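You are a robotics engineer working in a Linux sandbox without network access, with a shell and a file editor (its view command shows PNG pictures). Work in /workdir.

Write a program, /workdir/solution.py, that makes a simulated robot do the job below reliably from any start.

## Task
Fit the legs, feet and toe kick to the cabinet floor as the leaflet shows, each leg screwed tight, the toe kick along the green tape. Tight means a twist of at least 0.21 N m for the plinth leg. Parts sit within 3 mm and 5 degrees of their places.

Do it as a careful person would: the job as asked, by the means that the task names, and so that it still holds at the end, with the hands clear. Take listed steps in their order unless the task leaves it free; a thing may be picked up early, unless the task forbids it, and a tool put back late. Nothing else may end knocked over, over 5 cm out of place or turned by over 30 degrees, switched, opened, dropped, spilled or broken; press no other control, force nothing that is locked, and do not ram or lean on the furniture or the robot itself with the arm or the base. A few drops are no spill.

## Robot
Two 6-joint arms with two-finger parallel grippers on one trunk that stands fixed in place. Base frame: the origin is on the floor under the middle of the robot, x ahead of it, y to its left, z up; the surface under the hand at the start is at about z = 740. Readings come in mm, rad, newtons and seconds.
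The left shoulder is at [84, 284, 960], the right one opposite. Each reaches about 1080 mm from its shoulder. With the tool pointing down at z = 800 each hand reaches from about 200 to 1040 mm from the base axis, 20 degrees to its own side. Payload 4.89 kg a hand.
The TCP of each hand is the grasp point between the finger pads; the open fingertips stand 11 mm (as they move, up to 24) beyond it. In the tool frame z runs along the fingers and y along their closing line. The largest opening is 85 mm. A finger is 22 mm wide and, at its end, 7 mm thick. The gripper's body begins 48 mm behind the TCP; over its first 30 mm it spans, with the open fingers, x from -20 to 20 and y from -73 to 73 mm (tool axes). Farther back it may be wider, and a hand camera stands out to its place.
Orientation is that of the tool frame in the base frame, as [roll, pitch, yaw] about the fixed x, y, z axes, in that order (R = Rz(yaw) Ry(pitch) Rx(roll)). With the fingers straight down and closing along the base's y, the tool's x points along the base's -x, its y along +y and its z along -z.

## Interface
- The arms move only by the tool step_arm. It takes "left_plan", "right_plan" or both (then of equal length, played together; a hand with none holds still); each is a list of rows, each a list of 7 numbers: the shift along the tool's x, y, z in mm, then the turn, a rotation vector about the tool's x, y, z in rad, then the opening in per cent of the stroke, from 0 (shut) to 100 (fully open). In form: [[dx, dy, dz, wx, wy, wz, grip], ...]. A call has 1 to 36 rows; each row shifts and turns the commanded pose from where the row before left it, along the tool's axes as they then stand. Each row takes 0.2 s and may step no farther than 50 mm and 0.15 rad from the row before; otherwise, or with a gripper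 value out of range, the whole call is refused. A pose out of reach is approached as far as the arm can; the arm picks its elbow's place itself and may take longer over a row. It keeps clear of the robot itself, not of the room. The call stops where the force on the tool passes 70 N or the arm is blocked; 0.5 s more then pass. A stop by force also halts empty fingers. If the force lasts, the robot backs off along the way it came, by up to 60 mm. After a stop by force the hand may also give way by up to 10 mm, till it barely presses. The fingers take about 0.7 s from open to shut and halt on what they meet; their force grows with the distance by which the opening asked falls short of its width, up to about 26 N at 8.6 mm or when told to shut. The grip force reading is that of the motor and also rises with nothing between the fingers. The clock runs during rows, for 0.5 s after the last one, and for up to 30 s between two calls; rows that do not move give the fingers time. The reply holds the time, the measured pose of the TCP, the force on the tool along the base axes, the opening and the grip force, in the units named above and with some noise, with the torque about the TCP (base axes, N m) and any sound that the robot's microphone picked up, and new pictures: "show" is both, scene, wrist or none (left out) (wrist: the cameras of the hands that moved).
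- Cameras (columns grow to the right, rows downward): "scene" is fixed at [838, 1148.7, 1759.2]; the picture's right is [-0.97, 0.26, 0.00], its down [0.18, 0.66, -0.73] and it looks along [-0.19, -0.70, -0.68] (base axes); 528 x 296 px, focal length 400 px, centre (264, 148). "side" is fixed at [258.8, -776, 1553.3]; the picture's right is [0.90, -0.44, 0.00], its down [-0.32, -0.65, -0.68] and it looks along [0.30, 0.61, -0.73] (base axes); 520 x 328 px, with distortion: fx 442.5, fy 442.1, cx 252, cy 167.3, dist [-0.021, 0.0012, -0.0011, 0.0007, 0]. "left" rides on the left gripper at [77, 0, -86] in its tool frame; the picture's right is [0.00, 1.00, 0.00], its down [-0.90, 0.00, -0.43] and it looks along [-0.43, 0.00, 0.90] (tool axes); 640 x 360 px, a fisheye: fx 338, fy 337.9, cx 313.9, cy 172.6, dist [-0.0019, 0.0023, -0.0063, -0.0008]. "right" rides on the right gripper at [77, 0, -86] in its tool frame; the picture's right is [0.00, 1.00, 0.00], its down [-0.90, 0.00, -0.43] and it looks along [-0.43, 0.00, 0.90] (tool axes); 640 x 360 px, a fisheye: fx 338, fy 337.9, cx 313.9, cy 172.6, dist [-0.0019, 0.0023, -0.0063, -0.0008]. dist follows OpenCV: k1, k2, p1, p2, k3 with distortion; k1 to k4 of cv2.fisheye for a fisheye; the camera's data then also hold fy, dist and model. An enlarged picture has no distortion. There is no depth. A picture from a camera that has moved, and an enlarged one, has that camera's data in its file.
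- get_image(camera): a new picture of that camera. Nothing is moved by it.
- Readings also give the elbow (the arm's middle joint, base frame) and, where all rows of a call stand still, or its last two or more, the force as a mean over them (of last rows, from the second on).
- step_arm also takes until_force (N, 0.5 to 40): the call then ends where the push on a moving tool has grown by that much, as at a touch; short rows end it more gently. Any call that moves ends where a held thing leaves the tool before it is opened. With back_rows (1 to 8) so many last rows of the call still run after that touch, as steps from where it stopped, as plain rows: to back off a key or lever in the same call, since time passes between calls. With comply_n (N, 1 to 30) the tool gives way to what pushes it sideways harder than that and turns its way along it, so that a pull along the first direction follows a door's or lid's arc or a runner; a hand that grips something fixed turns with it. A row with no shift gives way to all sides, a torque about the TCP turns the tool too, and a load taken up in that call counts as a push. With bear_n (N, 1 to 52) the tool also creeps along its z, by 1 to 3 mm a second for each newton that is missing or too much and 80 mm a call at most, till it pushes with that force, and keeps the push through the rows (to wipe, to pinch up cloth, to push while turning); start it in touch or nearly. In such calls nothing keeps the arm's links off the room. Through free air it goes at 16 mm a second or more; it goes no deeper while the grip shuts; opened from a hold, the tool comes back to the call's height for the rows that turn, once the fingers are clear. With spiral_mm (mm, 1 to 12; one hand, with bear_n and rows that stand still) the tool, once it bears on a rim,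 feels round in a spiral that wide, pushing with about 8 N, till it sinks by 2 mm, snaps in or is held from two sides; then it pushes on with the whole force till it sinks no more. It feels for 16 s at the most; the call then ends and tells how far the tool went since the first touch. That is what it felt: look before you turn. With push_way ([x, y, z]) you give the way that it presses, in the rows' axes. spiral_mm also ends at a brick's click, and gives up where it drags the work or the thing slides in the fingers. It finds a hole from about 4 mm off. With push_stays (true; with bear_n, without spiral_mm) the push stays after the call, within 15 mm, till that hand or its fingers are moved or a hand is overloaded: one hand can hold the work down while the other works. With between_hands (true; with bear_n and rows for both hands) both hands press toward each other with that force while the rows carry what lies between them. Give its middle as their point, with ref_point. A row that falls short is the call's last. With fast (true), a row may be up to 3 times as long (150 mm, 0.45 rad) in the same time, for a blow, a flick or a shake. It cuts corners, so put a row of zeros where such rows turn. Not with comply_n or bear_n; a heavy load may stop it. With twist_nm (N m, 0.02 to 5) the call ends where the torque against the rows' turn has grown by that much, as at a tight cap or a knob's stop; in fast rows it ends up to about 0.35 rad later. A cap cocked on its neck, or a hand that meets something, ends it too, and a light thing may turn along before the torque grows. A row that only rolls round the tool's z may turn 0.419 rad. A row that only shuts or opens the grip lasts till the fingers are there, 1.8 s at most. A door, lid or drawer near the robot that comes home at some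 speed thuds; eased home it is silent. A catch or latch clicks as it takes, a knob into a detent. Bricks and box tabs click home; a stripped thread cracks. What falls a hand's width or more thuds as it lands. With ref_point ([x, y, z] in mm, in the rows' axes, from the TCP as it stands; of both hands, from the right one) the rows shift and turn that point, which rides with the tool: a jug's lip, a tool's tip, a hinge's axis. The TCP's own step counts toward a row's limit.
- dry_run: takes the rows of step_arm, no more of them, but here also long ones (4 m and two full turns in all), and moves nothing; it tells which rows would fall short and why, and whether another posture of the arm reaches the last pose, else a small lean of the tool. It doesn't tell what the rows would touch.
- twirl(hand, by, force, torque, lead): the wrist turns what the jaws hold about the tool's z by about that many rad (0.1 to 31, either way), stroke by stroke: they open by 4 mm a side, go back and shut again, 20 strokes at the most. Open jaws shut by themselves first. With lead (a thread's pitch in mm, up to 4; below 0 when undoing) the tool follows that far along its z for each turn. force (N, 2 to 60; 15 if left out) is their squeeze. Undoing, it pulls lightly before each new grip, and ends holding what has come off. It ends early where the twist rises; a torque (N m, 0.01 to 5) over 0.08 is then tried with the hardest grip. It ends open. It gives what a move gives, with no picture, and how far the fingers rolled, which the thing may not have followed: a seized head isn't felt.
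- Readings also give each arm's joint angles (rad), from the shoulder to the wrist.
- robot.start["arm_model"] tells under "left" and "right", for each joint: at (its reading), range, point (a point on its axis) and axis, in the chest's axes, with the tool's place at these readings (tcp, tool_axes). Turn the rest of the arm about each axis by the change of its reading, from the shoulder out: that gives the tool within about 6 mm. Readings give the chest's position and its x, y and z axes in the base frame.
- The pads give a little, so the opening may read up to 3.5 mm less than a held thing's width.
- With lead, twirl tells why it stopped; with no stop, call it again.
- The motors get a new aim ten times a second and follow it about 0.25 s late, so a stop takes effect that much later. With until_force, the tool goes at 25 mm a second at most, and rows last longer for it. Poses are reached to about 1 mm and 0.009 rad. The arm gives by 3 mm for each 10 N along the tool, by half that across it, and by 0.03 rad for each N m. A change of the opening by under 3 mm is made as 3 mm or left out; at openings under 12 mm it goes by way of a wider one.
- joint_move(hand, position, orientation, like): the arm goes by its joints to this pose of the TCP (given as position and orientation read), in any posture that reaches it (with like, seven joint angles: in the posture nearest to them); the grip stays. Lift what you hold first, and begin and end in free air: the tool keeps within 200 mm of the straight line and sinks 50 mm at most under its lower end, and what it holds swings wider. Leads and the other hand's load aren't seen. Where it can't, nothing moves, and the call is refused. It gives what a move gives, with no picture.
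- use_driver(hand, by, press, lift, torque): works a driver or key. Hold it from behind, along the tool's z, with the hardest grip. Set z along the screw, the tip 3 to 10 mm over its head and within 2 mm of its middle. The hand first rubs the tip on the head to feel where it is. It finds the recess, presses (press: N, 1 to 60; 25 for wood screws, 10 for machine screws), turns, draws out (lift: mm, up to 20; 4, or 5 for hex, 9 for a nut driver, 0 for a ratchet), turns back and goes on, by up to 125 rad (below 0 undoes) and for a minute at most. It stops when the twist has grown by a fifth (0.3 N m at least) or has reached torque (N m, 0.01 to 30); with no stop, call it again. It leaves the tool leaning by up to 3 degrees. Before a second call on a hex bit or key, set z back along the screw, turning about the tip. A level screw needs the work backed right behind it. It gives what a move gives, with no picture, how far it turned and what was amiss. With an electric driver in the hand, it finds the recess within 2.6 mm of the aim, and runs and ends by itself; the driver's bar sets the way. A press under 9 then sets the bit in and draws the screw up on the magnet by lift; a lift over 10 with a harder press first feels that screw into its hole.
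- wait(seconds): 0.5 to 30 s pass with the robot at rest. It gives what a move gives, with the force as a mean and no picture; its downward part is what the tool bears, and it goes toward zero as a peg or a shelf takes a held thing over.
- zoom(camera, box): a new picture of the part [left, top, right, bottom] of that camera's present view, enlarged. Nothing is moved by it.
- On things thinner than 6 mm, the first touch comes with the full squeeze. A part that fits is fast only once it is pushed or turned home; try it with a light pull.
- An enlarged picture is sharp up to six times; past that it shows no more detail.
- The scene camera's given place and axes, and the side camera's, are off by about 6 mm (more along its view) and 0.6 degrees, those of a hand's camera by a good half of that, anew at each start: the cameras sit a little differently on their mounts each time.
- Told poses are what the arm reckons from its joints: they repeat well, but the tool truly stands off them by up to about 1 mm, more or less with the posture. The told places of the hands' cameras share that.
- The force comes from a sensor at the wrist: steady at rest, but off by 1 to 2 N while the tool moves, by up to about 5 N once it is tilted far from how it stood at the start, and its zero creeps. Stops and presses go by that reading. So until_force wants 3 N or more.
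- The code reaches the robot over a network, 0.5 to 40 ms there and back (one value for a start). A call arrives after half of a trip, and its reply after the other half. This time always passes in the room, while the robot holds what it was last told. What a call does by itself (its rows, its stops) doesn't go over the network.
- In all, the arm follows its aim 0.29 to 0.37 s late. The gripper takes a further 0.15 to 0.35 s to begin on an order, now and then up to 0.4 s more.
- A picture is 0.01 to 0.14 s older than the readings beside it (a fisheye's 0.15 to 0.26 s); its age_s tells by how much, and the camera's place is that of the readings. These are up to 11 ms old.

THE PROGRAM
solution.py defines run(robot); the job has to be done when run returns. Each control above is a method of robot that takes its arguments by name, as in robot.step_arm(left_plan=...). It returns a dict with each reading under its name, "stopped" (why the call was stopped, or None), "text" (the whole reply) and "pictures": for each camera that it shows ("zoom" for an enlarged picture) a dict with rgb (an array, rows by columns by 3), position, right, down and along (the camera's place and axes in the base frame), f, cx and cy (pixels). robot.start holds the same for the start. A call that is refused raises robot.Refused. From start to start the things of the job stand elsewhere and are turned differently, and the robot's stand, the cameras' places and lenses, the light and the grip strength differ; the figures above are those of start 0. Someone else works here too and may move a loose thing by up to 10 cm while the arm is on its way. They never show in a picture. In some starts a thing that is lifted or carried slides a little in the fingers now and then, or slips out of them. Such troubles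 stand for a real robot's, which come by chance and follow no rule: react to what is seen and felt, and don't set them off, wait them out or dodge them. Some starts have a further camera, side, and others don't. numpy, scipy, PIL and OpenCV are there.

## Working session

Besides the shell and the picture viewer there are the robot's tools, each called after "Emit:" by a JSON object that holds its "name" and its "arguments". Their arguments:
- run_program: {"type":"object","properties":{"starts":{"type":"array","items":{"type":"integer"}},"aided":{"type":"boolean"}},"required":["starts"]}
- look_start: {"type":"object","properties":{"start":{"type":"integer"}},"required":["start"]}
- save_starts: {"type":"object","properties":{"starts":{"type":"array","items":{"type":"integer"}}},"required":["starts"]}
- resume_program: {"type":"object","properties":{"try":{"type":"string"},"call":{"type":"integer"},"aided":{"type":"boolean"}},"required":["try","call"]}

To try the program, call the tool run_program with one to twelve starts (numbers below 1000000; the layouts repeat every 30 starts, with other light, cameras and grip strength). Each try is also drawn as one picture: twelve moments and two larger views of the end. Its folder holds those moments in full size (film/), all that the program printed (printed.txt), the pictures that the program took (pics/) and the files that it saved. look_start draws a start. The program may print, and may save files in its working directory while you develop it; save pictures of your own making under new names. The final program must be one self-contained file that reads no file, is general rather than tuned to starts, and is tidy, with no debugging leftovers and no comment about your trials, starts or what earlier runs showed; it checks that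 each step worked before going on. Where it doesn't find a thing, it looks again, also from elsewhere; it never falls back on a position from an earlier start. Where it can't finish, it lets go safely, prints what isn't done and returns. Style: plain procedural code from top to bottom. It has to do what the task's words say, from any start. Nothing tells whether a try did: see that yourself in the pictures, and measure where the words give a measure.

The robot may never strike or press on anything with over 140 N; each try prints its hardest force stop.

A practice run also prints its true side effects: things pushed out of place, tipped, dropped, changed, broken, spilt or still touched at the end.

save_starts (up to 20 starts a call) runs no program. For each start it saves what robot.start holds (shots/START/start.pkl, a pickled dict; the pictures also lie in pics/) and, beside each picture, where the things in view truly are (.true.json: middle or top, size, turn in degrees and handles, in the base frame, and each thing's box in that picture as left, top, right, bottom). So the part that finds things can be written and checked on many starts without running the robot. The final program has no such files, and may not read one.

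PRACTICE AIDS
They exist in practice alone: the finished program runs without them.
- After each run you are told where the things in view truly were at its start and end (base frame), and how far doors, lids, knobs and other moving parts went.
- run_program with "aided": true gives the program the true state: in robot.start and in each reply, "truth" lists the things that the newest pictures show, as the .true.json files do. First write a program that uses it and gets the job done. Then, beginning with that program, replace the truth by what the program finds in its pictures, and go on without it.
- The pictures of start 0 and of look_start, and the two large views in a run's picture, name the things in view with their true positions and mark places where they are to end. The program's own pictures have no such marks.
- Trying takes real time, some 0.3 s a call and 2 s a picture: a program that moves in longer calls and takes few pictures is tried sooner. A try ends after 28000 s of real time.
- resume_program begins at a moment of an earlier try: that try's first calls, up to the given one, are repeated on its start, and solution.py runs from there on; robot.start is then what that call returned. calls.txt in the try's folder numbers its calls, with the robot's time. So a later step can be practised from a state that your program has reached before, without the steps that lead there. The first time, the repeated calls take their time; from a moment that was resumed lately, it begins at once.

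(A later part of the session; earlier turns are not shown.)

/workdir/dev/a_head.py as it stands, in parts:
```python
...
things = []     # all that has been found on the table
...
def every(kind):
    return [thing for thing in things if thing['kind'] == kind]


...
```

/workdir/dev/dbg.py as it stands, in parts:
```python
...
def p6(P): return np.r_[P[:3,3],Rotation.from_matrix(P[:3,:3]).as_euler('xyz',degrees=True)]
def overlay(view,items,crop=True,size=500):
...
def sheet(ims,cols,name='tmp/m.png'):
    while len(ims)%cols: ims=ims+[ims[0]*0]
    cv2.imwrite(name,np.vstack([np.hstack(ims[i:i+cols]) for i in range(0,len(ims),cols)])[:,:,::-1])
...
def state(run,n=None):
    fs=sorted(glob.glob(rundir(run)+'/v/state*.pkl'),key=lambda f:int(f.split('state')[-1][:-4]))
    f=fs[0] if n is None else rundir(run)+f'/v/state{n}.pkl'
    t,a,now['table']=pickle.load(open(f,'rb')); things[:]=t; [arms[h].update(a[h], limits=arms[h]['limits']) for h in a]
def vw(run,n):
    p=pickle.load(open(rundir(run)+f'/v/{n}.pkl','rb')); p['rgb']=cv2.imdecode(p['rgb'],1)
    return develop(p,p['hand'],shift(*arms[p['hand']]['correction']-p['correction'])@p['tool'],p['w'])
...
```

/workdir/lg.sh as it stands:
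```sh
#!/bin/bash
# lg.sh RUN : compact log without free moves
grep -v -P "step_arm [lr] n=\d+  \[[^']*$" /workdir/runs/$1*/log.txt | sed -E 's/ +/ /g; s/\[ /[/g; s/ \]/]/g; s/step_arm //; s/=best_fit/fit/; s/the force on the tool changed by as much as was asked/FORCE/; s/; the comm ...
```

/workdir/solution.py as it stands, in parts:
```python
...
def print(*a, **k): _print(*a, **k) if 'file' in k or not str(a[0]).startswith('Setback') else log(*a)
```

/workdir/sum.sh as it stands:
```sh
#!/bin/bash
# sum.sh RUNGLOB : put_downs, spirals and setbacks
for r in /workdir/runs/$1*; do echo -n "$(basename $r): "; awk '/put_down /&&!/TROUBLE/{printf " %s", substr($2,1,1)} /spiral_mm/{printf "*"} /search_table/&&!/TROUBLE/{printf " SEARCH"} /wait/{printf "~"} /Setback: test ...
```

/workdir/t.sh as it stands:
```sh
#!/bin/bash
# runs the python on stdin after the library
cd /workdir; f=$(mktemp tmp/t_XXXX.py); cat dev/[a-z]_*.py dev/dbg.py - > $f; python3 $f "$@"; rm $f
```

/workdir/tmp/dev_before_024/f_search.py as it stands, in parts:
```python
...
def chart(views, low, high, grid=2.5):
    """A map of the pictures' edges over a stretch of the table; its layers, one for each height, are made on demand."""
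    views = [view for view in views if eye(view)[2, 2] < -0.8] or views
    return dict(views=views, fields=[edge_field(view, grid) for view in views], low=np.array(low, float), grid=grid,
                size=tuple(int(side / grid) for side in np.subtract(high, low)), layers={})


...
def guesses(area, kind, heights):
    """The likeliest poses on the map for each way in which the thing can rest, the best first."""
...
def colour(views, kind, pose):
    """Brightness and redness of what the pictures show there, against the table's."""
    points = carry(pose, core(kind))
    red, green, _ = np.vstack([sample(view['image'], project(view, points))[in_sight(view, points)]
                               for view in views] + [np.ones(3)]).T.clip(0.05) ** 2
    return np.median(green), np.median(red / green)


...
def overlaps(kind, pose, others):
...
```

Emit:
{"name": "run_program", "arguments": {"starts": [146,147,148,149,182,186,189,192], "aided": true}}

```text
start 146: the program ran to its end; ended at 2669 s after 930 calls; force stops 0; side effects: none; picture: runs/024_start146/film.png
truly, at the start (base frame, mm): leg socket middle [575.0, 277.0, 753.0], turned 64.0 degrees; glide foot middle [560.0, -217.0, 757.0], turned -132.0 degrees; leg socket middle [479.0, 489.0, 753.0], turned -74.0 degrees; glide foot middle [561.0, -506.0, 757.0], turned 113.0 degrees; leg socket middle [576.0, 468.0, 753.0], turned 70.0 degrees; glide foot middle [755.0, -182.0, 757.0], turned -155.0 degrees; leg socket middle [716.0, 538.0, 753.0], turned 169.0 degrees; glide foot middle [730.0, -59.0, 757.0], turned 126.0 degrees; toe kick hanger middle [481.0, -333.0, 748.0], turned 28.0 degrees; toe kick hanger middle [337.0, -83.0, 748.0], turned 163.0 degrees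; toe kick board middle [640.0, -411.0, 794.0], turned 180.0 degrees; plinth leg middle [740.0, 45.0, 756.0], turned 85.0 degrees; plinth leg middle [638.0, 345.0, 756.0], turned 179.0 degrees; plinth leg middle [803.0, 72.0, 756.0], turned 40.0 degrees; plinth leg middle [790.0, 195.0, 756.0], turned 43.0 degrees
truly, at the end (base frame, mm): leg socket middle [528.0, -105.0, 771.0], turned -89.0 degrees; glide foot middle [528.0, -105.0, 846.0], turned -122.0 degrees; leg socket middle [528.0, 145.0, 771.0], turned 89.0 degrees; glide foot middle [528.0, 145.0, 846.0], turned -66.0 degrees; leg socket middle [651.0, -105.0, 771.0], turned 90.0 degrees; glide foot middle [652.0, -105.0, 846.0], turned -2.0 degrees; leg socket middle [652.0, 145.0, 771.0], turned 90.0 degrees; glide foot middle [652.0, 145.0, 846.0], turned -150.0 degrees; toe kick hanger middle [663.0, 145.0, 793.0], turned -90.0 degrees; toe kick hanger middle [663.0, -105.0, 793.0], turned -90.0 degrees; toe kick board middle [696.0, 20.0, 808.0], turned -90.0 degrees; plinth leg middle [652.0, -105.0, 806.0], turned 74.0 degrees; plinth leg middle [652.0, 145.0, 806.0], turned 128.0 degrees; plinth leg middle [528.0, 145.0, 806.0], turned -85.0 degrees; plinth leg middle [528.0, -105.0, 806.0], turned 118.0 degrees
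All parts are fitted, and the legs are tight.
real 3040 cpu 283 MB 395

start 147: the program ran to its end; ended at 2462 s after 851 calls; force stops 0; side effects: none; picture: runs/024_start147/film.png
truly, at the start (base frame, mm): leg socket middle [545.0, 167.0, 753.0], turned -85.0 degrees; glide foot middle [1023.0, -289.0, 757.0], turned 163.0 degrees; leg socket middle [498.0, 388.0, 753.0], turned -154.0 degrees; glide foot middle [895.0, -204.0, 757.0], turned -116.0 degrees; leg socket middle [514.0, -118.0, 753.0], turned 65.0 degrees; glide foot middle [885.0, -21.0, 757.0], turned -23.0 degrees; leg socket middle [866.0, 113.0, 753.0], turned -177.0 degrees; glide foot middle [957.0, -403.0, 757.0], turned 173.0 degrees; toe kick hanger middle [524.0, -289.0, 748.0], turned 46.0 degrees; toe kick hanger middle [667.0, -364.0, 748.0], turned -72.0 degrees; toe kick board middle [692.0, -622.0, 790.0], turned 158.0 degrees; plinth leg middle [709.0, 408.0, 756.0], turned -46.0 degrees; plinth leg middle [427.0, 221.0, 756.0], turned 39.0 degrees; plinth leg middle [816.0, 405.0, 756.0], turned 151.0 degrees; plinth leg middle [677.0, 263.0, 756.0], turned 66.0 degrees
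truly, at the end (base frame, mm): leg socket middle [627.0, 45.0, 771.0], turned -90.0 degrees; glide foot middle [628.0, 45.0, 846.0], turned -55.0 degrees; leg socket middle [752.0, -205.0, 771.0], turned -91.0 degrees; glide foot middle [752.0, 45.0, 846.0], turned 86.0 degrees; leg socket middle [752.0, 45.0, 771.0], turned 89.0 degrees; glide foot middle [627.0, -205.0, 846.0], turned 95.0 degrees; leg socket middle [628.0, -205.0, 771.0], turned -91.0 degrees; glide foot middle [752.0, -205.0, 846.0], turned 59.0 degrees; toe kick hanger middle [763.0, 45.0, 793.0], turned -90.0 degrees; toe kick hanger middle [763.0, -206.0, 793.0], turned -90.0 degrees; toe kick board middle [796.0, -80.0, 808.0], turned -90.0 degrees; plinth leg middle [752.0, 45.0, 806.0], turned 16.0 degrees; plinth leg middle [628.0, 45.0, 806.0], turned 8.0 degrees; plinth leg middle [628.0, -205.0, 806.0], turned 122.0 degrees; plinth leg middle [752.0, -205.0, 806.0], turned 147.0 degrees
All parts are fitted, and the legs are tight.
real 2813 cpu 234 MB 395

start 148: the program ran to its end; ended at 2539 s after 883 calls; force stops 0; side effects: none; picture: runs/024_start148/film.png
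truly, at the start (base frame, mm): leg socket middle [740.0, 552.0, 753.0], turned 92.0 degrees; glide foot middle [577.0, -470.0, 757.0], turned -93.0 degrees; leg socket middle [549.0, 466.0, 753.0], turned -54.0 degrees; glide foot middle [574.0, -167.0, 757.0], turned -94.0 degrees; leg socket middle [553.0, 346.0, 753.0], turned -67.0 degrees; glide foot middle [825.0, -233.0, 757.0], turned 107.0 degrees; leg socket middle [950.0, 420.0, 753.0], turned -169.0 degrees; glide foot middle [722.0, -448.0, 757.0], turned -19.0 degrees; toe kick hanger middle [357.0, -134.0, 748.0], turned 96.0 degrees; toe kick hanger middle [513.0, -271.0, 748.0], turned 159.0 degrees; toe kick board middle [640.0, -361.0, 794.0], turned 180.0 degrees; plinth leg middle [447.0, 333.0, 756.0], turned -157.0 degrees; plinth leg middle [632.0, 583.0, 756.0], turned -130.0 degrees; plinth leg middle [436.0, 429.0, 756.0], turned 49.0 degrees; plinth leg middle [748.0, 212.0, 756.0], turned -115.0 degrees; cabinet leg leaflet middle [928.0, 97.0, 873.0], turned -84.0 degrees
truly, at the end (base frame, mm): leg socket middle [652.0, -55.0, 771.0], turned -91.0 degrees; glide foot middle [528.0, 195.0, 846.0], turned -32.0 degrees; leg socket middle [528.0, -55.0, 771.0], turned 90.0 degrees; glide foot middle [652.0, 195.0, 846.0], turned -28.0 degrees; leg socket middle [528.0, 195.0, 771.0], turned 89.0 degrees; glide foot middle [528.0, -55.0, 846.0], turned -106.0 degrees; leg socket middle [651.0, 194.0, 771.0], turned -90.0 degrees; glide foot middle [652.0, -55.0, 846.0], turned -119.0 degrees; toe kick hanger middle [663.0, -55.0, 793.0], turned -90.0 degrees; toe kick hanger middle [662.0, 195.0, 793.0], turned -90.0 degrees; toe kick board middle [695.0, 70.0, 808.0], turned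 -90.0 degrees; plinth leg middle [528.0, 195.0, 806.0], turned -12.0 degrees; plinth leg middle [652.0, -55.0, 806.0], turned 96.0 degrees; plinth leg middle [652.0, 195.0, 806.0], turned 89.0 degrees; plinth leg middle [528.0, -55.0, 806.0], turned 18.0 degrees
All parts are fitted, and the legs are tight.
real 2963 cpu 283 MB 404

start 149: the program ran to its end; ended at 3188 s after 1150 calls; force stops 0; side effects: none; picture: runs/024_start149/film.png
truly, at the start (base frame, mm): leg socket middle [529.0, 140.0, 753.0], turned -11.0 degrees; glide foot middle [760.0, -345.0, 763.0], turned -90.0 degrees; leg socket middle [667.0, 401.0, 753.0], turned 19.0 degrees; glide foot middle [869.0, -230.0, 757.0], turned 1.0 degrees; leg socket middle [893.0, 89.0, 753.0], turned 97.0 degrees; glide foot middle [684.0, -318.0, 757.0], turned -11.0 degrees; leg socket middle [961.0, 280.0, 753.0], turned -52.0 degrees; glide foot middle [909.0, -359.0, 757.0], turned -152.0 degrees; toe kick hanger middle [496.0, -218.0, 748.0], turned -123.0 degrees; toe kick hanger middle [592.0, -389.0, 748.0], turned -74.0 degrees; toe kick board middle [740.0, -511.0, 794.0], turned 180.0 degrees; plinth leg middle [853.0, -136.0, 756.0], turned 89.0 degrees; plinth leg middle [879.0, -21.0, 756.0], turned 27.0 degrees; plinth leg middle [709.0, 140.0, 756.0], turned 165.0 degrees; plinth leg middle [780.0, 452.0, 756.0], turned 163.0 degrees
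truly, at the end (base frame, mm): leg socket middle [753.0, 45.0, 771.0], turned -90.0 degrees; glide foot middle [628.0, 44.0, 846.0], turned -83.0 degrees; leg socket middle [628.0, -205.0, 771.0], turned -91.0 degrees; glide foot middle [628.0, -206.0, 846.0], turned -139.0 degrees; leg socket middle [628.0, 45.0, 771.0], turned 90.0 degrees; glide foot middle [743.0, 4.0, 791.0], turned -17.0 degrees; leg socket middle [752.0, -205.0, 771.0], turned -90.0 degrees; glide foot middle [752.0, 44.0, 846.0], turned 160.0 degrees; toe kick hanger middle [763.0, 46.0, 793.0], turned -92.0 degrees; toe kick hanger middle [762.0, -206.0, 793.0], turned -90.0 degrees; toe kick board middle [796.0, -80.0, 808.0], turned -90.0 degrees; plinth leg middle [752.0, -205.0, 806.0], turned 114.0 degrees; plinth leg middle [628.0, -205.0, 806.0], turned 115.0 degrees; plinth leg middle [628.0, 45.0, 806.0], turned 42.0 degrees; plinth leg middle [752.0, 45.0, 806.0], turned 147.0 degrees
Not fitted: 1 x foot
real 4156 cpu 997 MB 393

start 182: the program ran to its end; ended at 2695 s after 895 calls; force stops 0; side effects: none; picture: runs/024_start182/film.png
truly, at the start (base frame, mm): leg socket middle [899.0, 115.0, 753.0], turned 74.0 degrees; glide foot middle [577.0, -135.0, 757.0], turned 83.0 degrees; leg socket middle [556.0, 451.0, 753.0], turned -37.0 degrees; glide foot middle [981.0, -351.0, 757.0], turned -128.0 degrees; leg socket middle [754.0, 481.0, 753.0], turned 11.0 degrees; glide foot middle [616.0, -224.0, 757.0], turned 144.0 degrees; leg socket middle [545.0, 233.0, 753.0], turned 160.0 degrees; glide foot middle [904.0, -121.0, 757.0], turned 68.0 degrees; toe kick hanger middle [534.0, -379.0, 748.0], turned -157.0 degrees; toe kick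 hanger middle [736.0, -551.0, 748.0], turned -13.0 degrees; toe kick board middle [790.0, -461.0, 794.0], turned 180.0 degrees; plinth leg middle [921.0, 441.0, 756.0], turned 148.0 degrees; plinth leg middle [789.0, 349.0, 756.0], turned 167.0 degrees; plinth leg middle [986.0, 295.0, 756.0], turned 58.0 degrees; plinth leg middle [906.0, -21.0, 756.0], turned -81.0 degrees
truly, at the end (base frame, mm): leg socket middle [802.0, 95.0, 771.0], turned -90.0 degrees; glide foot middle [802.0, 95.0, 846.0], turned -78.0 degrees; leg socket middle [802.0, -155.0, 771.0], turned -91.0 degrees; glide foot middle [678.0, 95.0, 846.0], turned 97.0 degrees; leg socket middle [678.0, 95.0, 771.0], turned -90.0 degrees; glide foot middle [801.0, -155.0, 846.0], turned -146.0 degrees; leg socket middle [678.0, -155.0, 771.0], turned 90.0 degrees; glide foot middle [677.0, -155.0, 846.0], turned 42.0 degrees; toe kick hanger middle [812.0, -155.0, 793.0], turned -90.0 degrees; toe kick hanger middle [813.0, 95.0, 793.0], turned -89.0 degrees; toe kick board middle [846.0, -30.0, 808.0], turned -90.0 degrees; plinth leg middle [678.0, -155.0, 806.0], turned 149.0 degrees; plinth leg middle [802.0, 95.0, 806.0], turned 99.0 degrees; plinth leg middle [678.0, 95.0, 806.0], turned 101.0 degrees; plinth leg middle [802.0, -155.0, 806.0], turned 86.0 degrees
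All parts are fitted, and the legs are tight.
real 3069 cpu 260 MB 394

start 186: the program ran to its end; ended at 2967 s after 1009 calls; force stops 0; side effects: none; picture: runs/024_start186/film.png
truly, at the start (base frame, mm): leg socket middle [401.0, 236.0, 753.0], turned -141.0 degrees; glide foot middle [451.0, -110.0, 757.0], turned 76.0 degrees; leg socket middle [521.0, 434.0, 753.0], turned 102.0 degrees; glide foot middle [827.0, -216.0, 757.0], turned -114.0 degrees; leg socket middle [571.0, 242.0, 753.0], turned 118.0 degrees; glide foot middle [467.0, -224.0, 757.0], turned 2.0 degrees; leg socket middle [599.0, 400.0, 753.0], turned -103.0 degrees; glide foot middle [482.0, -330.0, 757.0], turned -1.0 degrees; toe kick hanger middle [564.0, -313.0, 748.0], turned 57.0 degrees; toe kick hanger middle [566.0, -556.0, 748.0], turned 137.0 degrees; toe kick board middle [640.0, -461.0, 794.0], turned 180.0 degrees; plinth leg middle [704.0, 178.0, 756.0], turned -165.0 degrees; plinth leg middle [742.0, 113.0, 756.0], turned 79.0 degrees; plinth leg middle [696.0, 395.0, 756.0], turned -169.0 degrees; plinth leg middle [667.0, 505.0, 756.0], turned 60.0 degrees
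truly, at the end (base frame, mm): leg socket middle [652.0, 95.0, 771.0], turned -89.0 degrees; glide foot middle [528.0, -155.0, 846.0], turned 46.0 degrees; leg socket middle [652.0, -155.0, 771.0], turned 91.0 degrees; glide foot middle [652.0, -155.0, 846.0], turned 148.0 degrees; leg socket middle [528.0, 95.0, 771.0], turned -90.0 degrees; glide foot middle [528.0, 95.0, 846.0], turned -108.0 degrees; leg socket middle [528.0, -155.0, 771.0], turned 91.0 degrees; glide foot middle [603.0, -145.0, 775.0], turned 176.0 degrees; toe kick hanger middle [663.0, -155.0, 793.0], turned -90.0 degrees; toe kick hanger middle [663.0, 94.0, 793.0], turned -89.0 degrees; toe kick board middle [696.0, -31.0, 808.0], turned -90.0 degrees; plinth leg middle [652.0, 95.0, 806.0], turned 5.0 degrees; plinth leg middle [528.0, 95.0, 806.0], turned -94.0 degrees; plinth leg middle [652.0, -155.0, 806.0], turned 126.0 degrees; plinth leg middle [528.0, -155.0, 806.0], turned 90.0 degrees
Not fitted: 1 x foot
real 3516 cpu 430 MB 393

start 189: the program ran to its end; ended at 3952 s after 1311 calls; force stops 0; side effects: none; picture: runs/024_start189/film.png
truly, at the start (base frame, mm): leg socket middle [645.0, 304.0, 753.0], turned -111.0 degrees; glide foot middle [362.0, -253.0, 757.0], turned 162.0 degrees; leg socket middle [382.0, 200.0, 753.0], turned 80.0 degrees; glide foot middle [738.0, -328.0, 757.0], turned -177.0 degrees; leg socket middle [494.0, 155.0, 753.0], turned -4.0 degrees; glide foot middle [838.0, -395.0, 757.0], turned -151.0 degrees; leg socket middle [787.0, 0.0, 753.0], turned -120.0 degrees; glide foot middle [741.0, -540.0, 757.0], turned 146.0 degrees; toe kick hanger middle [444.0, -395.0, 748.0], turned 67.0 degrees; toe kick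 hanger middle [533.0, -458.0, 748.0], turned 80.0 degrees; toe kick board middle [573.0, -651.0, 790.0], turned 178.0 degrees; plinth leg middle [387.0, -18.0, 756.0], turned 172.0 degrees; plinth leg middle [729.0, 88.0, 756.0], turned -172.0 degrees; plinth leg middle [778.0, -95.0, 756.0], turned 30.0 degrees; plinth leg middle [654.0, 72.0, 783.0], turned 28.0 degrees; cabinet leg leaflet middle [952.0, -85.0, 873.0], turned -94.0 degrees
truly, at the end (base frame, mm): 
Not fitted: 1 x socket, 4 x leg, 2 x hanger, 1 x board, 4 x foot
real 5181 cpu 1816 MB 395

start 192: the program ran to its end; ended at 2250 s after 750 calls; force stops 0; side effects: none; picture: runs/024_start192/film.png
truly, at the start (base frame, mm): leg socket middle [620.0, 179.0, 753.0], turned 161.0 degrees; glide foot middle [857.0, -614.0, 757.0], turned 101.0 degrees; leg socket middle [663.0, 386.0, 753.0], turned -117.0 degrees; glide foot middle [901.0, -155.0, 757.0], turned -81.0 degrees; leg socket middle [939.0, 88.0, 753.0], turned -132.0 degrees; glide foot middle [593.0, -201.0, 757.0], turned -35.0 degrees; leg socket middle [869.0, 449.0, 753.0], turned 45.0 degrees; glide foot middle [819.0, -274.0, 757.0], turned -3.0 degrees; toe kick hanger middle [1002.0, -350.0, 748.0], turned -143.0 degrees; toe kick hanger middle [638.0, -337.0, 748.0], turned 117.0 degrees; toe kick board middle [790.0, -511.0, 794.0], turned 180.0 degrees; plinth leg middle [691.0, 278.0, 756.0], turned -53.0 degrees; plinth leg middle [720.0, 206.0, 756.0], turned 47.0 degrees; plinth leg middle [514.0, 221.0, 756.0], turned -115.0 degrees; plinth leg middle [532.0, 340.0, 756.0], turned 22.0 degrees
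truly, at the end (base frame, mm): leg socket middle [678.0, 45.0, 771.0], turned -90.0 degrees; glide foot middle [802.0, 45.0, 846.0], turned -7.0 degrees; leg socket middle [802.0, 45.0, 771.0], turned -90.0 degrees; glide foot middle [802.0, -205.0, 846.0], turned 177.0 degrees; leg socket middle [678.0, -205.0, 771.0], turned -90.0 degrees; glide foot middle [678.0, 45.0, 846.0], turned -48.0 degrees; leg socket middle [802.0, -205.0, 771.0], turned -90.0 degrees; glide foot middle [678.0, -205.0, 846.0], turned -113.0 degrees; toe kick hanger middle [813.0, -205.0, 793.0], turned -90.0 degrees; toe kick hanger middle [812.0, 45.0, 793.0], turned -89.0 degrees; toe kick board middle [846.0, -80.0, 808.0], turned -90.0 degrees; plinth leg middle [802.0, 45.0, 806.0], turned -171.0 degrees; plinth leg middle [678.0, -205.0, 806.0], turned -154.0 degrees; plinth leg middle [802.0, -205.0, 806.0], turned 84.0 degrees; plinth leg middle [678.0, 45.0, 806.0], turned 137.0 degrees
All parts are fitted, and the legs are tight.
real 2530 cpu 186 MB 404
```

```bash
cd /workdir; ./sum.sh 024; for s in 149 186 189; do echo == $s; ./lg.sh 024_start$s 220 | grep -E "DROP|left the tool" | grep -v -E "TROUBLE|Setback"; done; ls runs/024_start189/film | tail -3; python3 - <<'E'
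import cv2,numpy as np
ims=[cv2.imread(f'runs/024_start{s}/film.png') for s in (149,186,189)]
print(ims[0].shape)
E
```

```text
024_start146:  s sD sD s? SEARCH? s s~ s lD l l l? l hD h? hD? h hS? h f fD b f fD f?? f~? f f
024_start147:  sD sD s s?? s s lD lD l l?? l l h hD? hD? h~? h b fD fD f f?? f f~? f
024_start148:  s s sD sD? SEARCH? s s l l [the leg has been moved.] l? lD? l hD h? hD SEARCH? h~? h b fD f f f? f~? f
024_start149:  s s s s l lD l l SEARCH? l hD hD? SEARCH? h h~ h b f f fD f SEARCH? SEARCH [a foot is missing.] SEARCH [a foot is missing.] SEARCH [a foot is missing.] SEARCH [a foot is missing.] SEARCH [a foot is missing.] SEARCH [a foot is missing.] SEARCH [a foot is missing.] SEARCH [a foot is missing.] SEARCH [a foot is missing.] SEARCH [a foot is missing.] SEARCH [a foot is missing.]
024_start182:  sD s sD s?? s s s s l l l l [the hanger has been moved.] h? hD? [the hanger has been moved.] [the hanger has been moved.] h hD? h b f f fD [the foot has been moved.] SEARCH? f* fD? f~? f
024_start186:  sD sD s s?? s s l lD l lD?? l l l h h b* f fD fD f SEARCH? f f [the right arm finds no free way.] f [the right arm finds no free way.] [the foot has been moved.] f [the right arm finds no free way.] [the foot has been moved.] [the foot has been moved.] f [the right arm finds no free way.] [the foot has been moved.] f [the right arm finds no free way.] f [the right arm finds no free way.] f [the right arm finds no free way.] [the foot has been moved.]
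024_start189:  s s sD sD? SEARCH? s SEARCH [a socket is missing.] SEARCH [a socket is missing.] SEARCH [a socket is missing.] SEARCH [a socket is missing.] SEARCH [a socket is missing.] SEARCH [a socket is missing.] SEARCH [a socket is missing.] SEARCH [a socket is missing.] SEARCH [a socket is missing.] SEARCH [a socket is missing.] SEARCH [a socket is missing.] SEARCH [a socket is missing.]
024_start192:  f s sD sD s?? s s l lD? lD? l? l l h h f b f f f fD? f
== 149
 DROP leg 7 24 [739.8 39.2 940.9 -166.2 -3. 153.8]
 DROP hanger 14 23 [718. -42.7 933.9 -179.9 0.3 153.3]
 DROP hanger 5 20 [553.1 -148.4 934.3 180. 0.1 -54.4]
 DROP foot 11 21 [732.6 -61.2 938.4 179.9 -0.1 -35.9]
== 186
 DROP socket 11 22 [575.7 -37.5 857.3 -180. 0.1 114.8]
 DROP socket 7 24 [617.1 193.6 857.2 179.9 0.2 121.9]
 DROP leg 10 23 [672.9 142.4 893.9 -150.5 19.7 163.2]
 DROP leg 15 35 [697.8 87.9 893.9 133.9 -11.7 177.]
 DROP foot 21 30 [519.9 36.1 937.7 -180. -0.2 172.3]
 DROP foot 5 30 [791.7 -179.5 937.8 180. -0.1 -68.6]
== 189
 DROP socket 4 30 [645.4 261. 887.4 179.9 0.4 -92.7]
 DROP socket 0 27 [786.7 0.5 845.9 179.9 0.1 -79.7]
09_2510s.png
10_3299s.png
11_3952s.png
(1000, 1280, 3)
```

View /workdir/runs/024_start189/film.png

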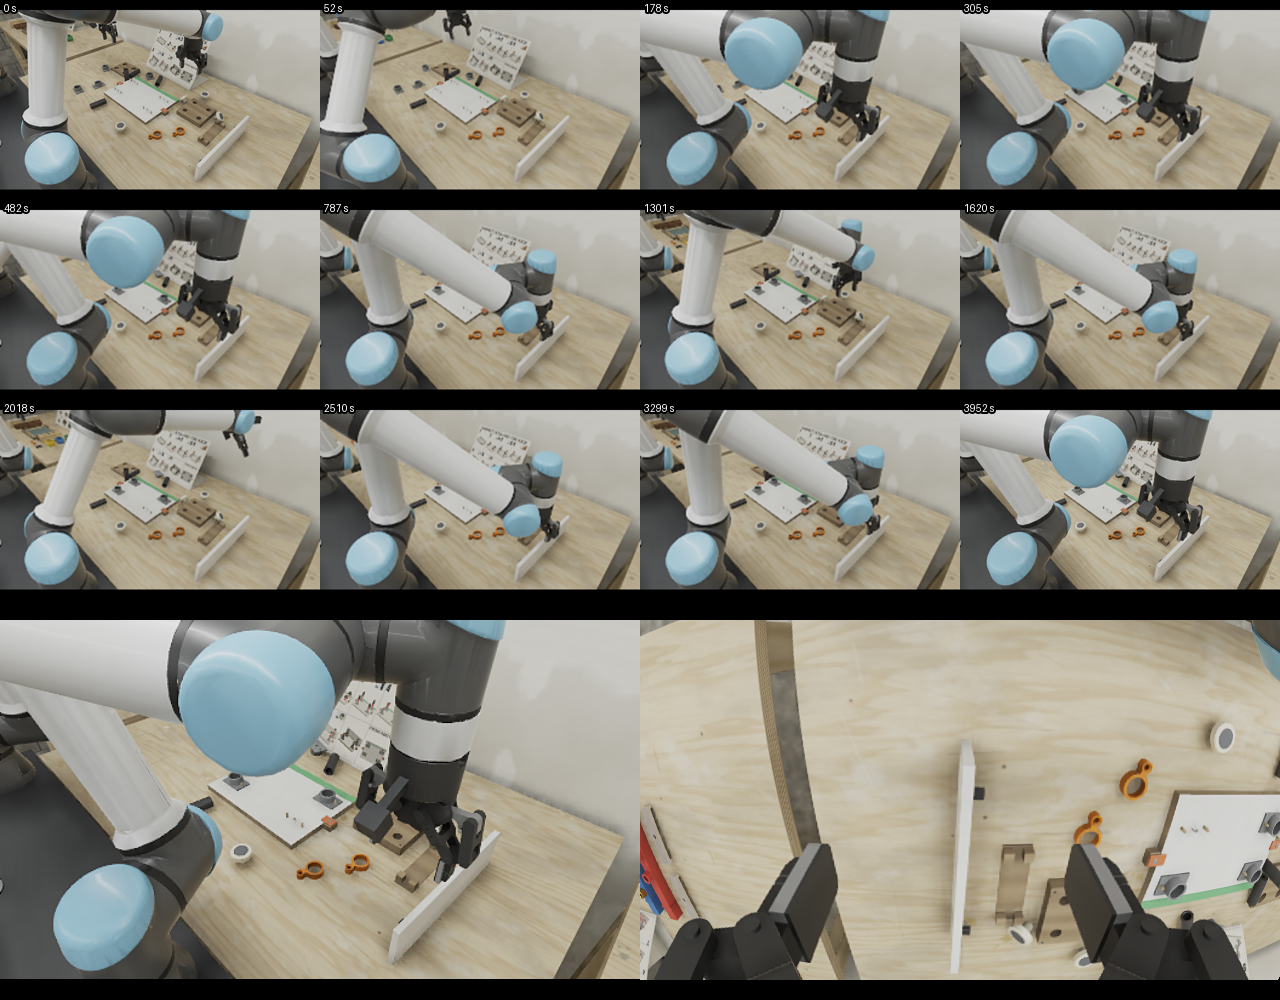

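```bash
cd /workdir; ./lg.sh 024_start189 200 | grep -A42 "DROP socket 0" | cut -c1-170 | tail -32; echo; ./lg.sh 024_start149 200 | grep -A200 "DROP foot" | grep -B28 -m1 search_table | cut -c1-170; echo;  ./lg.sh 024_start186 200 | grep -B12 -A30 -m1 "TROUBLE put_down the right arm finds" | cut -c1-170
```

```text
 inspect socket
 fit socket [58, 59] 0.96 [528.4 -5.1 758.6 -0.4 -0. 89.3] moved [0.1 -0.1 -0.1] 0.4 true
 fit socket [58, 59] 0.96 [528.4 -5.1 758.6 0.4 0. -90.7] moved [0. -0. 0.] 180.0 true
 fit socket [58, 59] 0.95 [528.4 -5.1 758.6 0.5 0.1 -90.7] moved [0. -0. 0.1] 0.1 true
 =inspect True
 fit_part socket [646.5 218.4 740. 0. 0. 0.] state174
 inspect socket
 fit socket [60, 61] 0.16 [642.6 220.4 739.1 0.2 -1.7 -0.7] moved [-4.3 2. -0.9] 1.8 true
 fit socket [60, 61] 0.22 [642.7 221.2 738.9 -1. -0.9 38.3] moved [0.2 0.9 -0.2] 39.0 true
 fit socket [60, 61] 0.16 [642.8 221.2 738.6 -1.2 -0.4 38.9] moved [0.1 0.1 -0.3] 0.8 true
 =inspect False
 fit socket [63, 62, 64] 0.91 [612.9 263.2 740. 0. 0. 32.2] moved [-1.1 -0.1 0.] 1.1 true
 fit socket [63, 62, 64] 0.44 [613. 263.3 764. 0. 0. 32.5] moved [-1. -0.1 -0.] 1.4 true
 fit socket [63, 62, 64] 0.41 [602.3 250.6 778.8 180. 56. -150.8] moved [0.6 0.2 -0.] 1.9 true
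 fit socket [62, 63, 64] 0.23 [550.4 71.3 763.2 94. -0. 0.] moved [-6.1 -3. 0.] 0.0 true
 fit socket [63, 62, 64] 0.24 [617.8 256.9 796.8 -180. 56. -179.6] moved [0. 1.1 0.] 0.4 true
 TROUBLE fit_part a socket was not where it had been
 Setback: a socket was not where it had been.
 fit_part socket [770.6 0.2 740. 0. 0. 0.] state186
 inspect socket
 fit socket [65, 66] 0.11 [777.9 -0.7 740.6 0.1 -1.5 -0.] moved [6.9 -0.9 0.6] 1.5 true
 fit socket [65, 66] 0.12 [777.7 -0.4 740.6 -1. 0.4 107.1] moved [-0.1 0.3 -0.] 107.1 true
 fit socket [65, 66] 0.09 [777.7 -0.4 740.6 -0.8 0.4 107.] moved [0. 0.1 0.] 0.2 true
 =inspect False
 fit socket [69, 67, 68] 0.47 [718.4 -102.1 763.2 94. -0. 90.1] moved [1.2 -4.8 0.] 3.3 true
 fit socket [69, 68, 67] 0.44 [718.3 -55.3 763.2 94. 0. 90.1] moved [1.2 -0.5 0.] 3.3 true
 fit socket [68, 69, 67] 0.44 [718.3 -11.4 763.2 94. -0. 90.] moved [1.2 0.9 0.] 3.4 true
 fit socket [68, 67, 69] 0.32 [737. 72.9 763.2 94. 0. 7.2] moved [0.6 1.8 0.] 3.1 true
 fit socket [68, 67, 69] 0.31 [739.2 72.5 769.2 94. -0. 7.] moved [0.3 1.5 -0.] 3.3 true
 inspect socket
 fit socket [70, 71] 0.31 [725.3 -102.8 763.6 96. 0.1 90.] moved [6.9 -0.7 -0.1] 2.0 true
 fit socket [70, 71] 0.30 [725.3 -102.7 763.7 96.2 0. 90.] moved [-0. 0.1 0.1] 0.2 true

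 fit_part foot [896.6 -362. 746.8 1.3 52.3 11.9] state659
 inspect foot
 fit foot [200, 201] 0.91 [896.7 -361.7 746.5 1.4 51.8 11.7] moved [0. 0.3 -0.2] 0.5 true [-0.7 0.4 0.3 52.]
 fit foot [200, 201] 0.91 [896.6 -361.7 746.6 1.4 51.8 11.7] moved [-0. -0. 0.1] 0.0 true [-0.7 0.4 0.2 52.]
 =inspect True
 =plan_move right 3.1 68.0 68.0 lean 7 45 end [752.5 44.6 829. -0. 0. -30.]
 pick_up foot
 =still_there True foot [202] [0.49, 0.99] 0.9
 #668 t=2006 (2) r n=11 {'until_force': 6} [912.7 -359. 774.4] F [0.2 -0.9 -0.3] w 68.0 
 put_down foot
 see_load
 fit foot [203] 0.99 [752.8 45.5 872.6 -0. 0. -30.] moved [0.2 0.4 -0.4] 0.0 true [0. -0.4 -0.3 0.]
 fit foot [203] 0.99 [753. 45.4 872.5 -0. -0.4 -30.] moved [0.1 -0. -0.1] 0.4 true [-0.1 -0.4 -0.2 0.]
 fit leg [203] 0.00 [752.2 44.7 763.3 0. 0. -0.] moved [0. 0. 0.] 0.0 true [-0.2 0.3 -0.3 0.]
 #676 t=2030 (5) r n=16 {'until_force': 5} [743.7 49.6 860.1] F [-0.6 -0.2 1.2] w 49.1 
 inspect foot
 fit foot [204, 205] 0.88 [752.5 44.3 829.8 -0.1 0. -30.] moved [0.1 -0.3 0.8] 0.1 true [-0.7 -0.2 -0.5 0.]
 fit foot [204, 205] 0.87 [752.5 44.3 829.7 -0.1 0. -30.] moved [-0. -0. -0.] 0.0 true [-0.7 -0.2 -0.5 0.]
 =inspect True
 fit_part foot [748.9 29.9 740. 0. 0. 0.] state683
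 inspect foot
 fit foot [206, 207] 0.26 [750.9 35.4 738.7 0.4 -1. 0.2] moved [1.7 5.4 -1.3] 1.0 true [-7.8 -31.3 35.6 109.]
 fit foot [206, 207] 0.20 [750.8 35.4 738.3 0.4 -1.3 0.2] moved [-0.2 -0.1 -0.3] 0.4 true [-7.6 -31.3 35.9 109.]
 =inspect False
 fit foot [208, 209] 0.19 [758. -161.6 764. -0.9 1.8 -0.1] moved [-0.4 -1.2 -0.1] 2.1 true [-130.7 -44.7 65.3 0.]
 fit foot [208, 209, 210] 0.16 [763.3 -140.3 784. -0.9 -0.2 -0.2] moved [-0.7 0. 0.] 0.9 true [-20.4 144.1 -9.8 109.]
 fit foot [208, 209] 0.25 [770.6 -175.1 791.5 0.2 52.1 119.2] moved [0.1 -3.4 0.1] 0.6 true [-136.2 -42.5 44.4 0.]
 fit foot [208, 209] 0.21 [757.9 -133.5 771.2 -1.4 51.5 -87.7] moved [2.2 0.9 -0.] 4.5 true [-15.8 150.7 9.5 109.]
 search_table

 inspect foot
 fit foot [220, 221] 0.76 [601.9 -144.3 793.6 180. -5.9 -0.] moved [0.3 0.2 -0.7] 0.4 true [0.2 -0.7 0. 174.]
 fit foot [220, 221] 0.71 [601.9 -144.3 793.6 -180. -5.7 -0.] moved [0. 0. -0.] 0.1 true [0.2 -0.7 0.1 174.]
 =inspect True
 =plan_move None
 =plan_move None
 =plan_move None
 =plan_move right 4.8 68.0 68.0 lean 6 6 end [523.2 -325. 775.6 -177.1 5. -149.9]
 pick_up foot
 =still_there True foot [222] [0.87, 1.02] 0.76
 #741 t=2200 (2) r n=12 {'until_force': 6} [602.4 -144.4 788.5] F [-0.1 0.8 0.9] w 68.4 
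 put_down foot
 TROUBLE put_down the right arm finds no free way
 TROUBLE fit_part the right arm finds no free way
 Setback: the right arm finds no free way.
 empty_hands state745
 #748 t=2214 (5) r n=25 {'until_force': 5} [602. -144.7 788.7] F [-0.4 0.5 0.8] w 50.0 
 check_fitted state750
 inspect board
 fit board [223, 224] 0.89 [704.4 -30.3 758. 0.1 -0.1 0.] moved [-0. 0.1 0.1] 0.1 true [0.8 -0.6 0. 0.]
 fit board [223, 224] 0.85 [704.4 -30.4 758.1 0. -0.2 0.] moved [-0. -0. 0.1] 0.0 true [0.8 -0.6 -0. 0.]
 =inspect True
 inspect foot
 fit foot [225, 226] 0.87 [527.1 -154.6 829.8 -0.1 0.1 -30.] moved [0.1 0. -0.4] 0.1 true [0.7 -0.3 -0.6 0.]
 fit foot [225, 226] 0.86 [527.1 -154.6 829.8 -0.1 0.1 -30.] moved [-0. 0. -0.] 0.0 true [0.7 -0.3 -0.5 0.]
 =inspect True
 inspect foot
 fit foot [227, 228] 0.92 [526.7 95. 829.9 0.1 0. -110.] moved [-0. 0. -0.1] 0.1 true [1.3 0.2 -0.6 0.]
 fit foot [227, 228] 0.89 [526.8 95. 829.9 0.2 0.2 -110.] moved [0.1 0. 0.] 0.2 true [1.3 0.2 -0.7 0.]
 =inspect True
 inspect foot
 fit foot [229, 230] 0.87 [651.2 -154.9 829.6 -0.3 -0.1 -30.] moved [-0. -0.3 0.1] 0.3 true [0.6 -0.1 -0.4 0.]
 fit foot [229, 230] 0.86 [651.2 -155. 829.6 -0.5 -0.1 -30.] moved [-0. -0. -0.] 0.2 true [0.6 -0.1 -0.4 0.]
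 =inspect True
 fit_part foot [601.9 -144.3 793.6 -180. -5.7 -0.] state767
 inspect foot
 fit foot [231, 232] 0.74 [601.3 -143.7 791.7 179.8 -0. -0.1] moved [-2.3 0.5 -1.9] 5.7 true [0.5 -0.2 0. 180.]
 fit foot [231, 232] 0.70 [601.6 -143.7 791.6 179.4 1.1 -0.1] moved [-0. -0. -0.2] 1.1 true [0.6 -0.2 0.2 180.]
 =inspect True
 =plan_move None
 =plan_move None
 =plan_move None
 =plan_move right 5.9 68.0 68.0 lean 1 1 end [525.1 -324.8 774. 179.8 -1.2 -140.1]
```

```bash
cd /workdir; export OMP_NUM_THREADS=1; ./t.sh <<'E'
ims=[]
for r,n in (('024_start189',67),('024_start189',68),('024_start189',69),('024_start149',206),('024_start149',207),('024_start149',208),('024_start186',220),('024_start186',221),('024_start186',222)):
    v=vw(r,n); ims.append(cv2.resize((v['image']**2*190).clip(0,255).astype(np.uint8),(440,440)))
sheet(ims,3)
E
```

```text
(no output)
```

View /workdir/tmp/m.png

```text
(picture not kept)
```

```bash
cd /workdir; export OMP_NUM_THREADS=1; ./t.sh <<'E'
R='024_start189'; state(R,186); things.pop()
V=[vw(R,n) for n in (67,68,69)]; spot=np.array([770.6,0.2])
A=chart(V,spot-190,spot+190)
print(p6(every('leaflet')[0]['pose']))
for s,P in guesses(A,'socket',(0,6,16,24,44))[:5]:
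    print(round(s,2),p6(P),[t['kind'] for t in things if overlaps('socket',P,[t])],np.round(colour(V,'socket',P),2))
ims=[overlay(v,[('leaflet',every('leaflet')[0]['pose'])],False,640) for v in V[:2]]
sheet(ims,2)
E
cat runs/02[24]*/log.txt | grep -A1 "^ *pick_up" | grep still_there | awk '{print $2,$3,$NF=="0s"?$(NF-1):$(NF-1)}' | sort -k3 -n | awk '$3<0.8' | tr '\n' ';'; ./lg.sh 024_start182 170 | grep -B7 -A7 "TROUBLE pick_up the hanger has been moved" | tail -32
```

```text
[852.41 -77.06 740.     0.    -0.    -3.91]
0.45 [719.07 -19.87 763.19  94.     0.   -90.28] ['floor'] [0.92 0.81]
0.45 [719.07 -44.87 763.19  94.     0.   -90.28] ['floor'] [0.92 0.81]
0.45 [719.07 -84.87 763.19  94.     0.   -90.28] ['floor'] [0.93 0.81]
0.44 [719.07 -72.37 787.19  94.     0.   -90.28] [] [0.94 0.69]
0.44 [719.07 -17.37 787.19  94.     0.   -90.28] [] [0.93 0.69]
 fit hanger [119, 120] 0.98 [529.2 -368.8 740.8 0.1 -0.3 -67.3] moved [-0. -0.2 0.9] 0.3 true [0.5 -0.1 -0.9 0.]
 fit hanger [119, 120] 0.98 [529.2 -368.8 740.8 0.1 -0.3 -67.3] moved [-0. -0. 0.] 0.0 true [0.5 -0.1 -0.9 0.]
 fit hanger [119, 120] 0.97 [529.2 -368.8 740.9 0. -0.3 -67.3] moved [-0. 0. 0.1] 0.0 true [0.6 -0.1 -0.9 0.]
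--
 fit hanger [140, 141] 0.98 [795.7 -439.4 743.6 5.8 3.2 147.5] moved [-0. -0. 0.1] 0.7 true [0.5 -0.5 -0.9 7.]
 fit hanger [140, 141] 0.97 [795.7 -439.4 743.6 6.2 3.2 147.5] moved [-0. -0. 0.1] 0.4 true [0.5 -0.4 -1. 7.]
 =inspect True
 =plan_move None
 =plan_move right 4.3 60.6 60.6 lean 7 0 end [539. -375. 740. 0. 0. 0.]
 pick_up hanger
 =still_there False hanger [142] [0.98, 0.98] 0.45
 TROUBLE pick_up the hanger has been moved
 TROUBLE fit_part the hanger has been moved
 Setback: the hanger has been moved.
 fit_part hanger [795.7 -439.4 743.6 6.2 3.2 147.5] state490
 inspect hanger
 fit hanger [143, 144] 0.99 [795.6 -439.6 743.5 6.3 3.1 147.5] moved [-0. -0.1 -0.1] 0.1 true [0.5 -0.3 -0.8 7.]
 fit hanger [143, 144] 0.99 [795.6 -439.6 743.5 6.3 3.2 147.5] moved [0. -0. -0.] 0.0 true [0.5 -0.3 -0.8 7.]
 fit hanger [143, 144] 0.98 [795.6 -439.6 743.5 6.6 3. 147.5] moved [-0. -0. 0.] 0.3 true [0.6 -0.3 -0.9 7.]
 =inspect True
 =plan_move None
 =plan_move right 5.0 60.6 60.6 lean 7 0 end [539. -375. 740. 0. 0. 0.]
 pick_up hanger
 =still_there False hanger [145] [0.98, 0.98] 0.44
 TROUBLE pick_up the hanger has been moved
 TROUBLE fit_part the hanger has been moved
 Setback: the hanger has been moved.
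 fit_part hanger [795.6 -439.6 743.5 6.6 3. 147.5] state498
 inspect hanger
 fit hanger [146, 147] 0.96 [795.5 -439.4 743.5 5.6 3.2 147.5] moved [-0.1 0.1 0.] 1.0 true [0.7 -0.4 -0.9 7.]
 fit hanger [146, 147] 0.96 [795.5 -439.3 743.5 5.6 3.1 147.5] moved [-0. 0. 0.] 0.0 true [0.7 -0.5 -0.9 7.]
 fit hanger [146, 147] 0.95 [795.5 -439.4 743.6 5.8 3.1 147.5] moved [0. -0. 0.] 0.2 true [0.7 -0.4 -0.9 7.]
```

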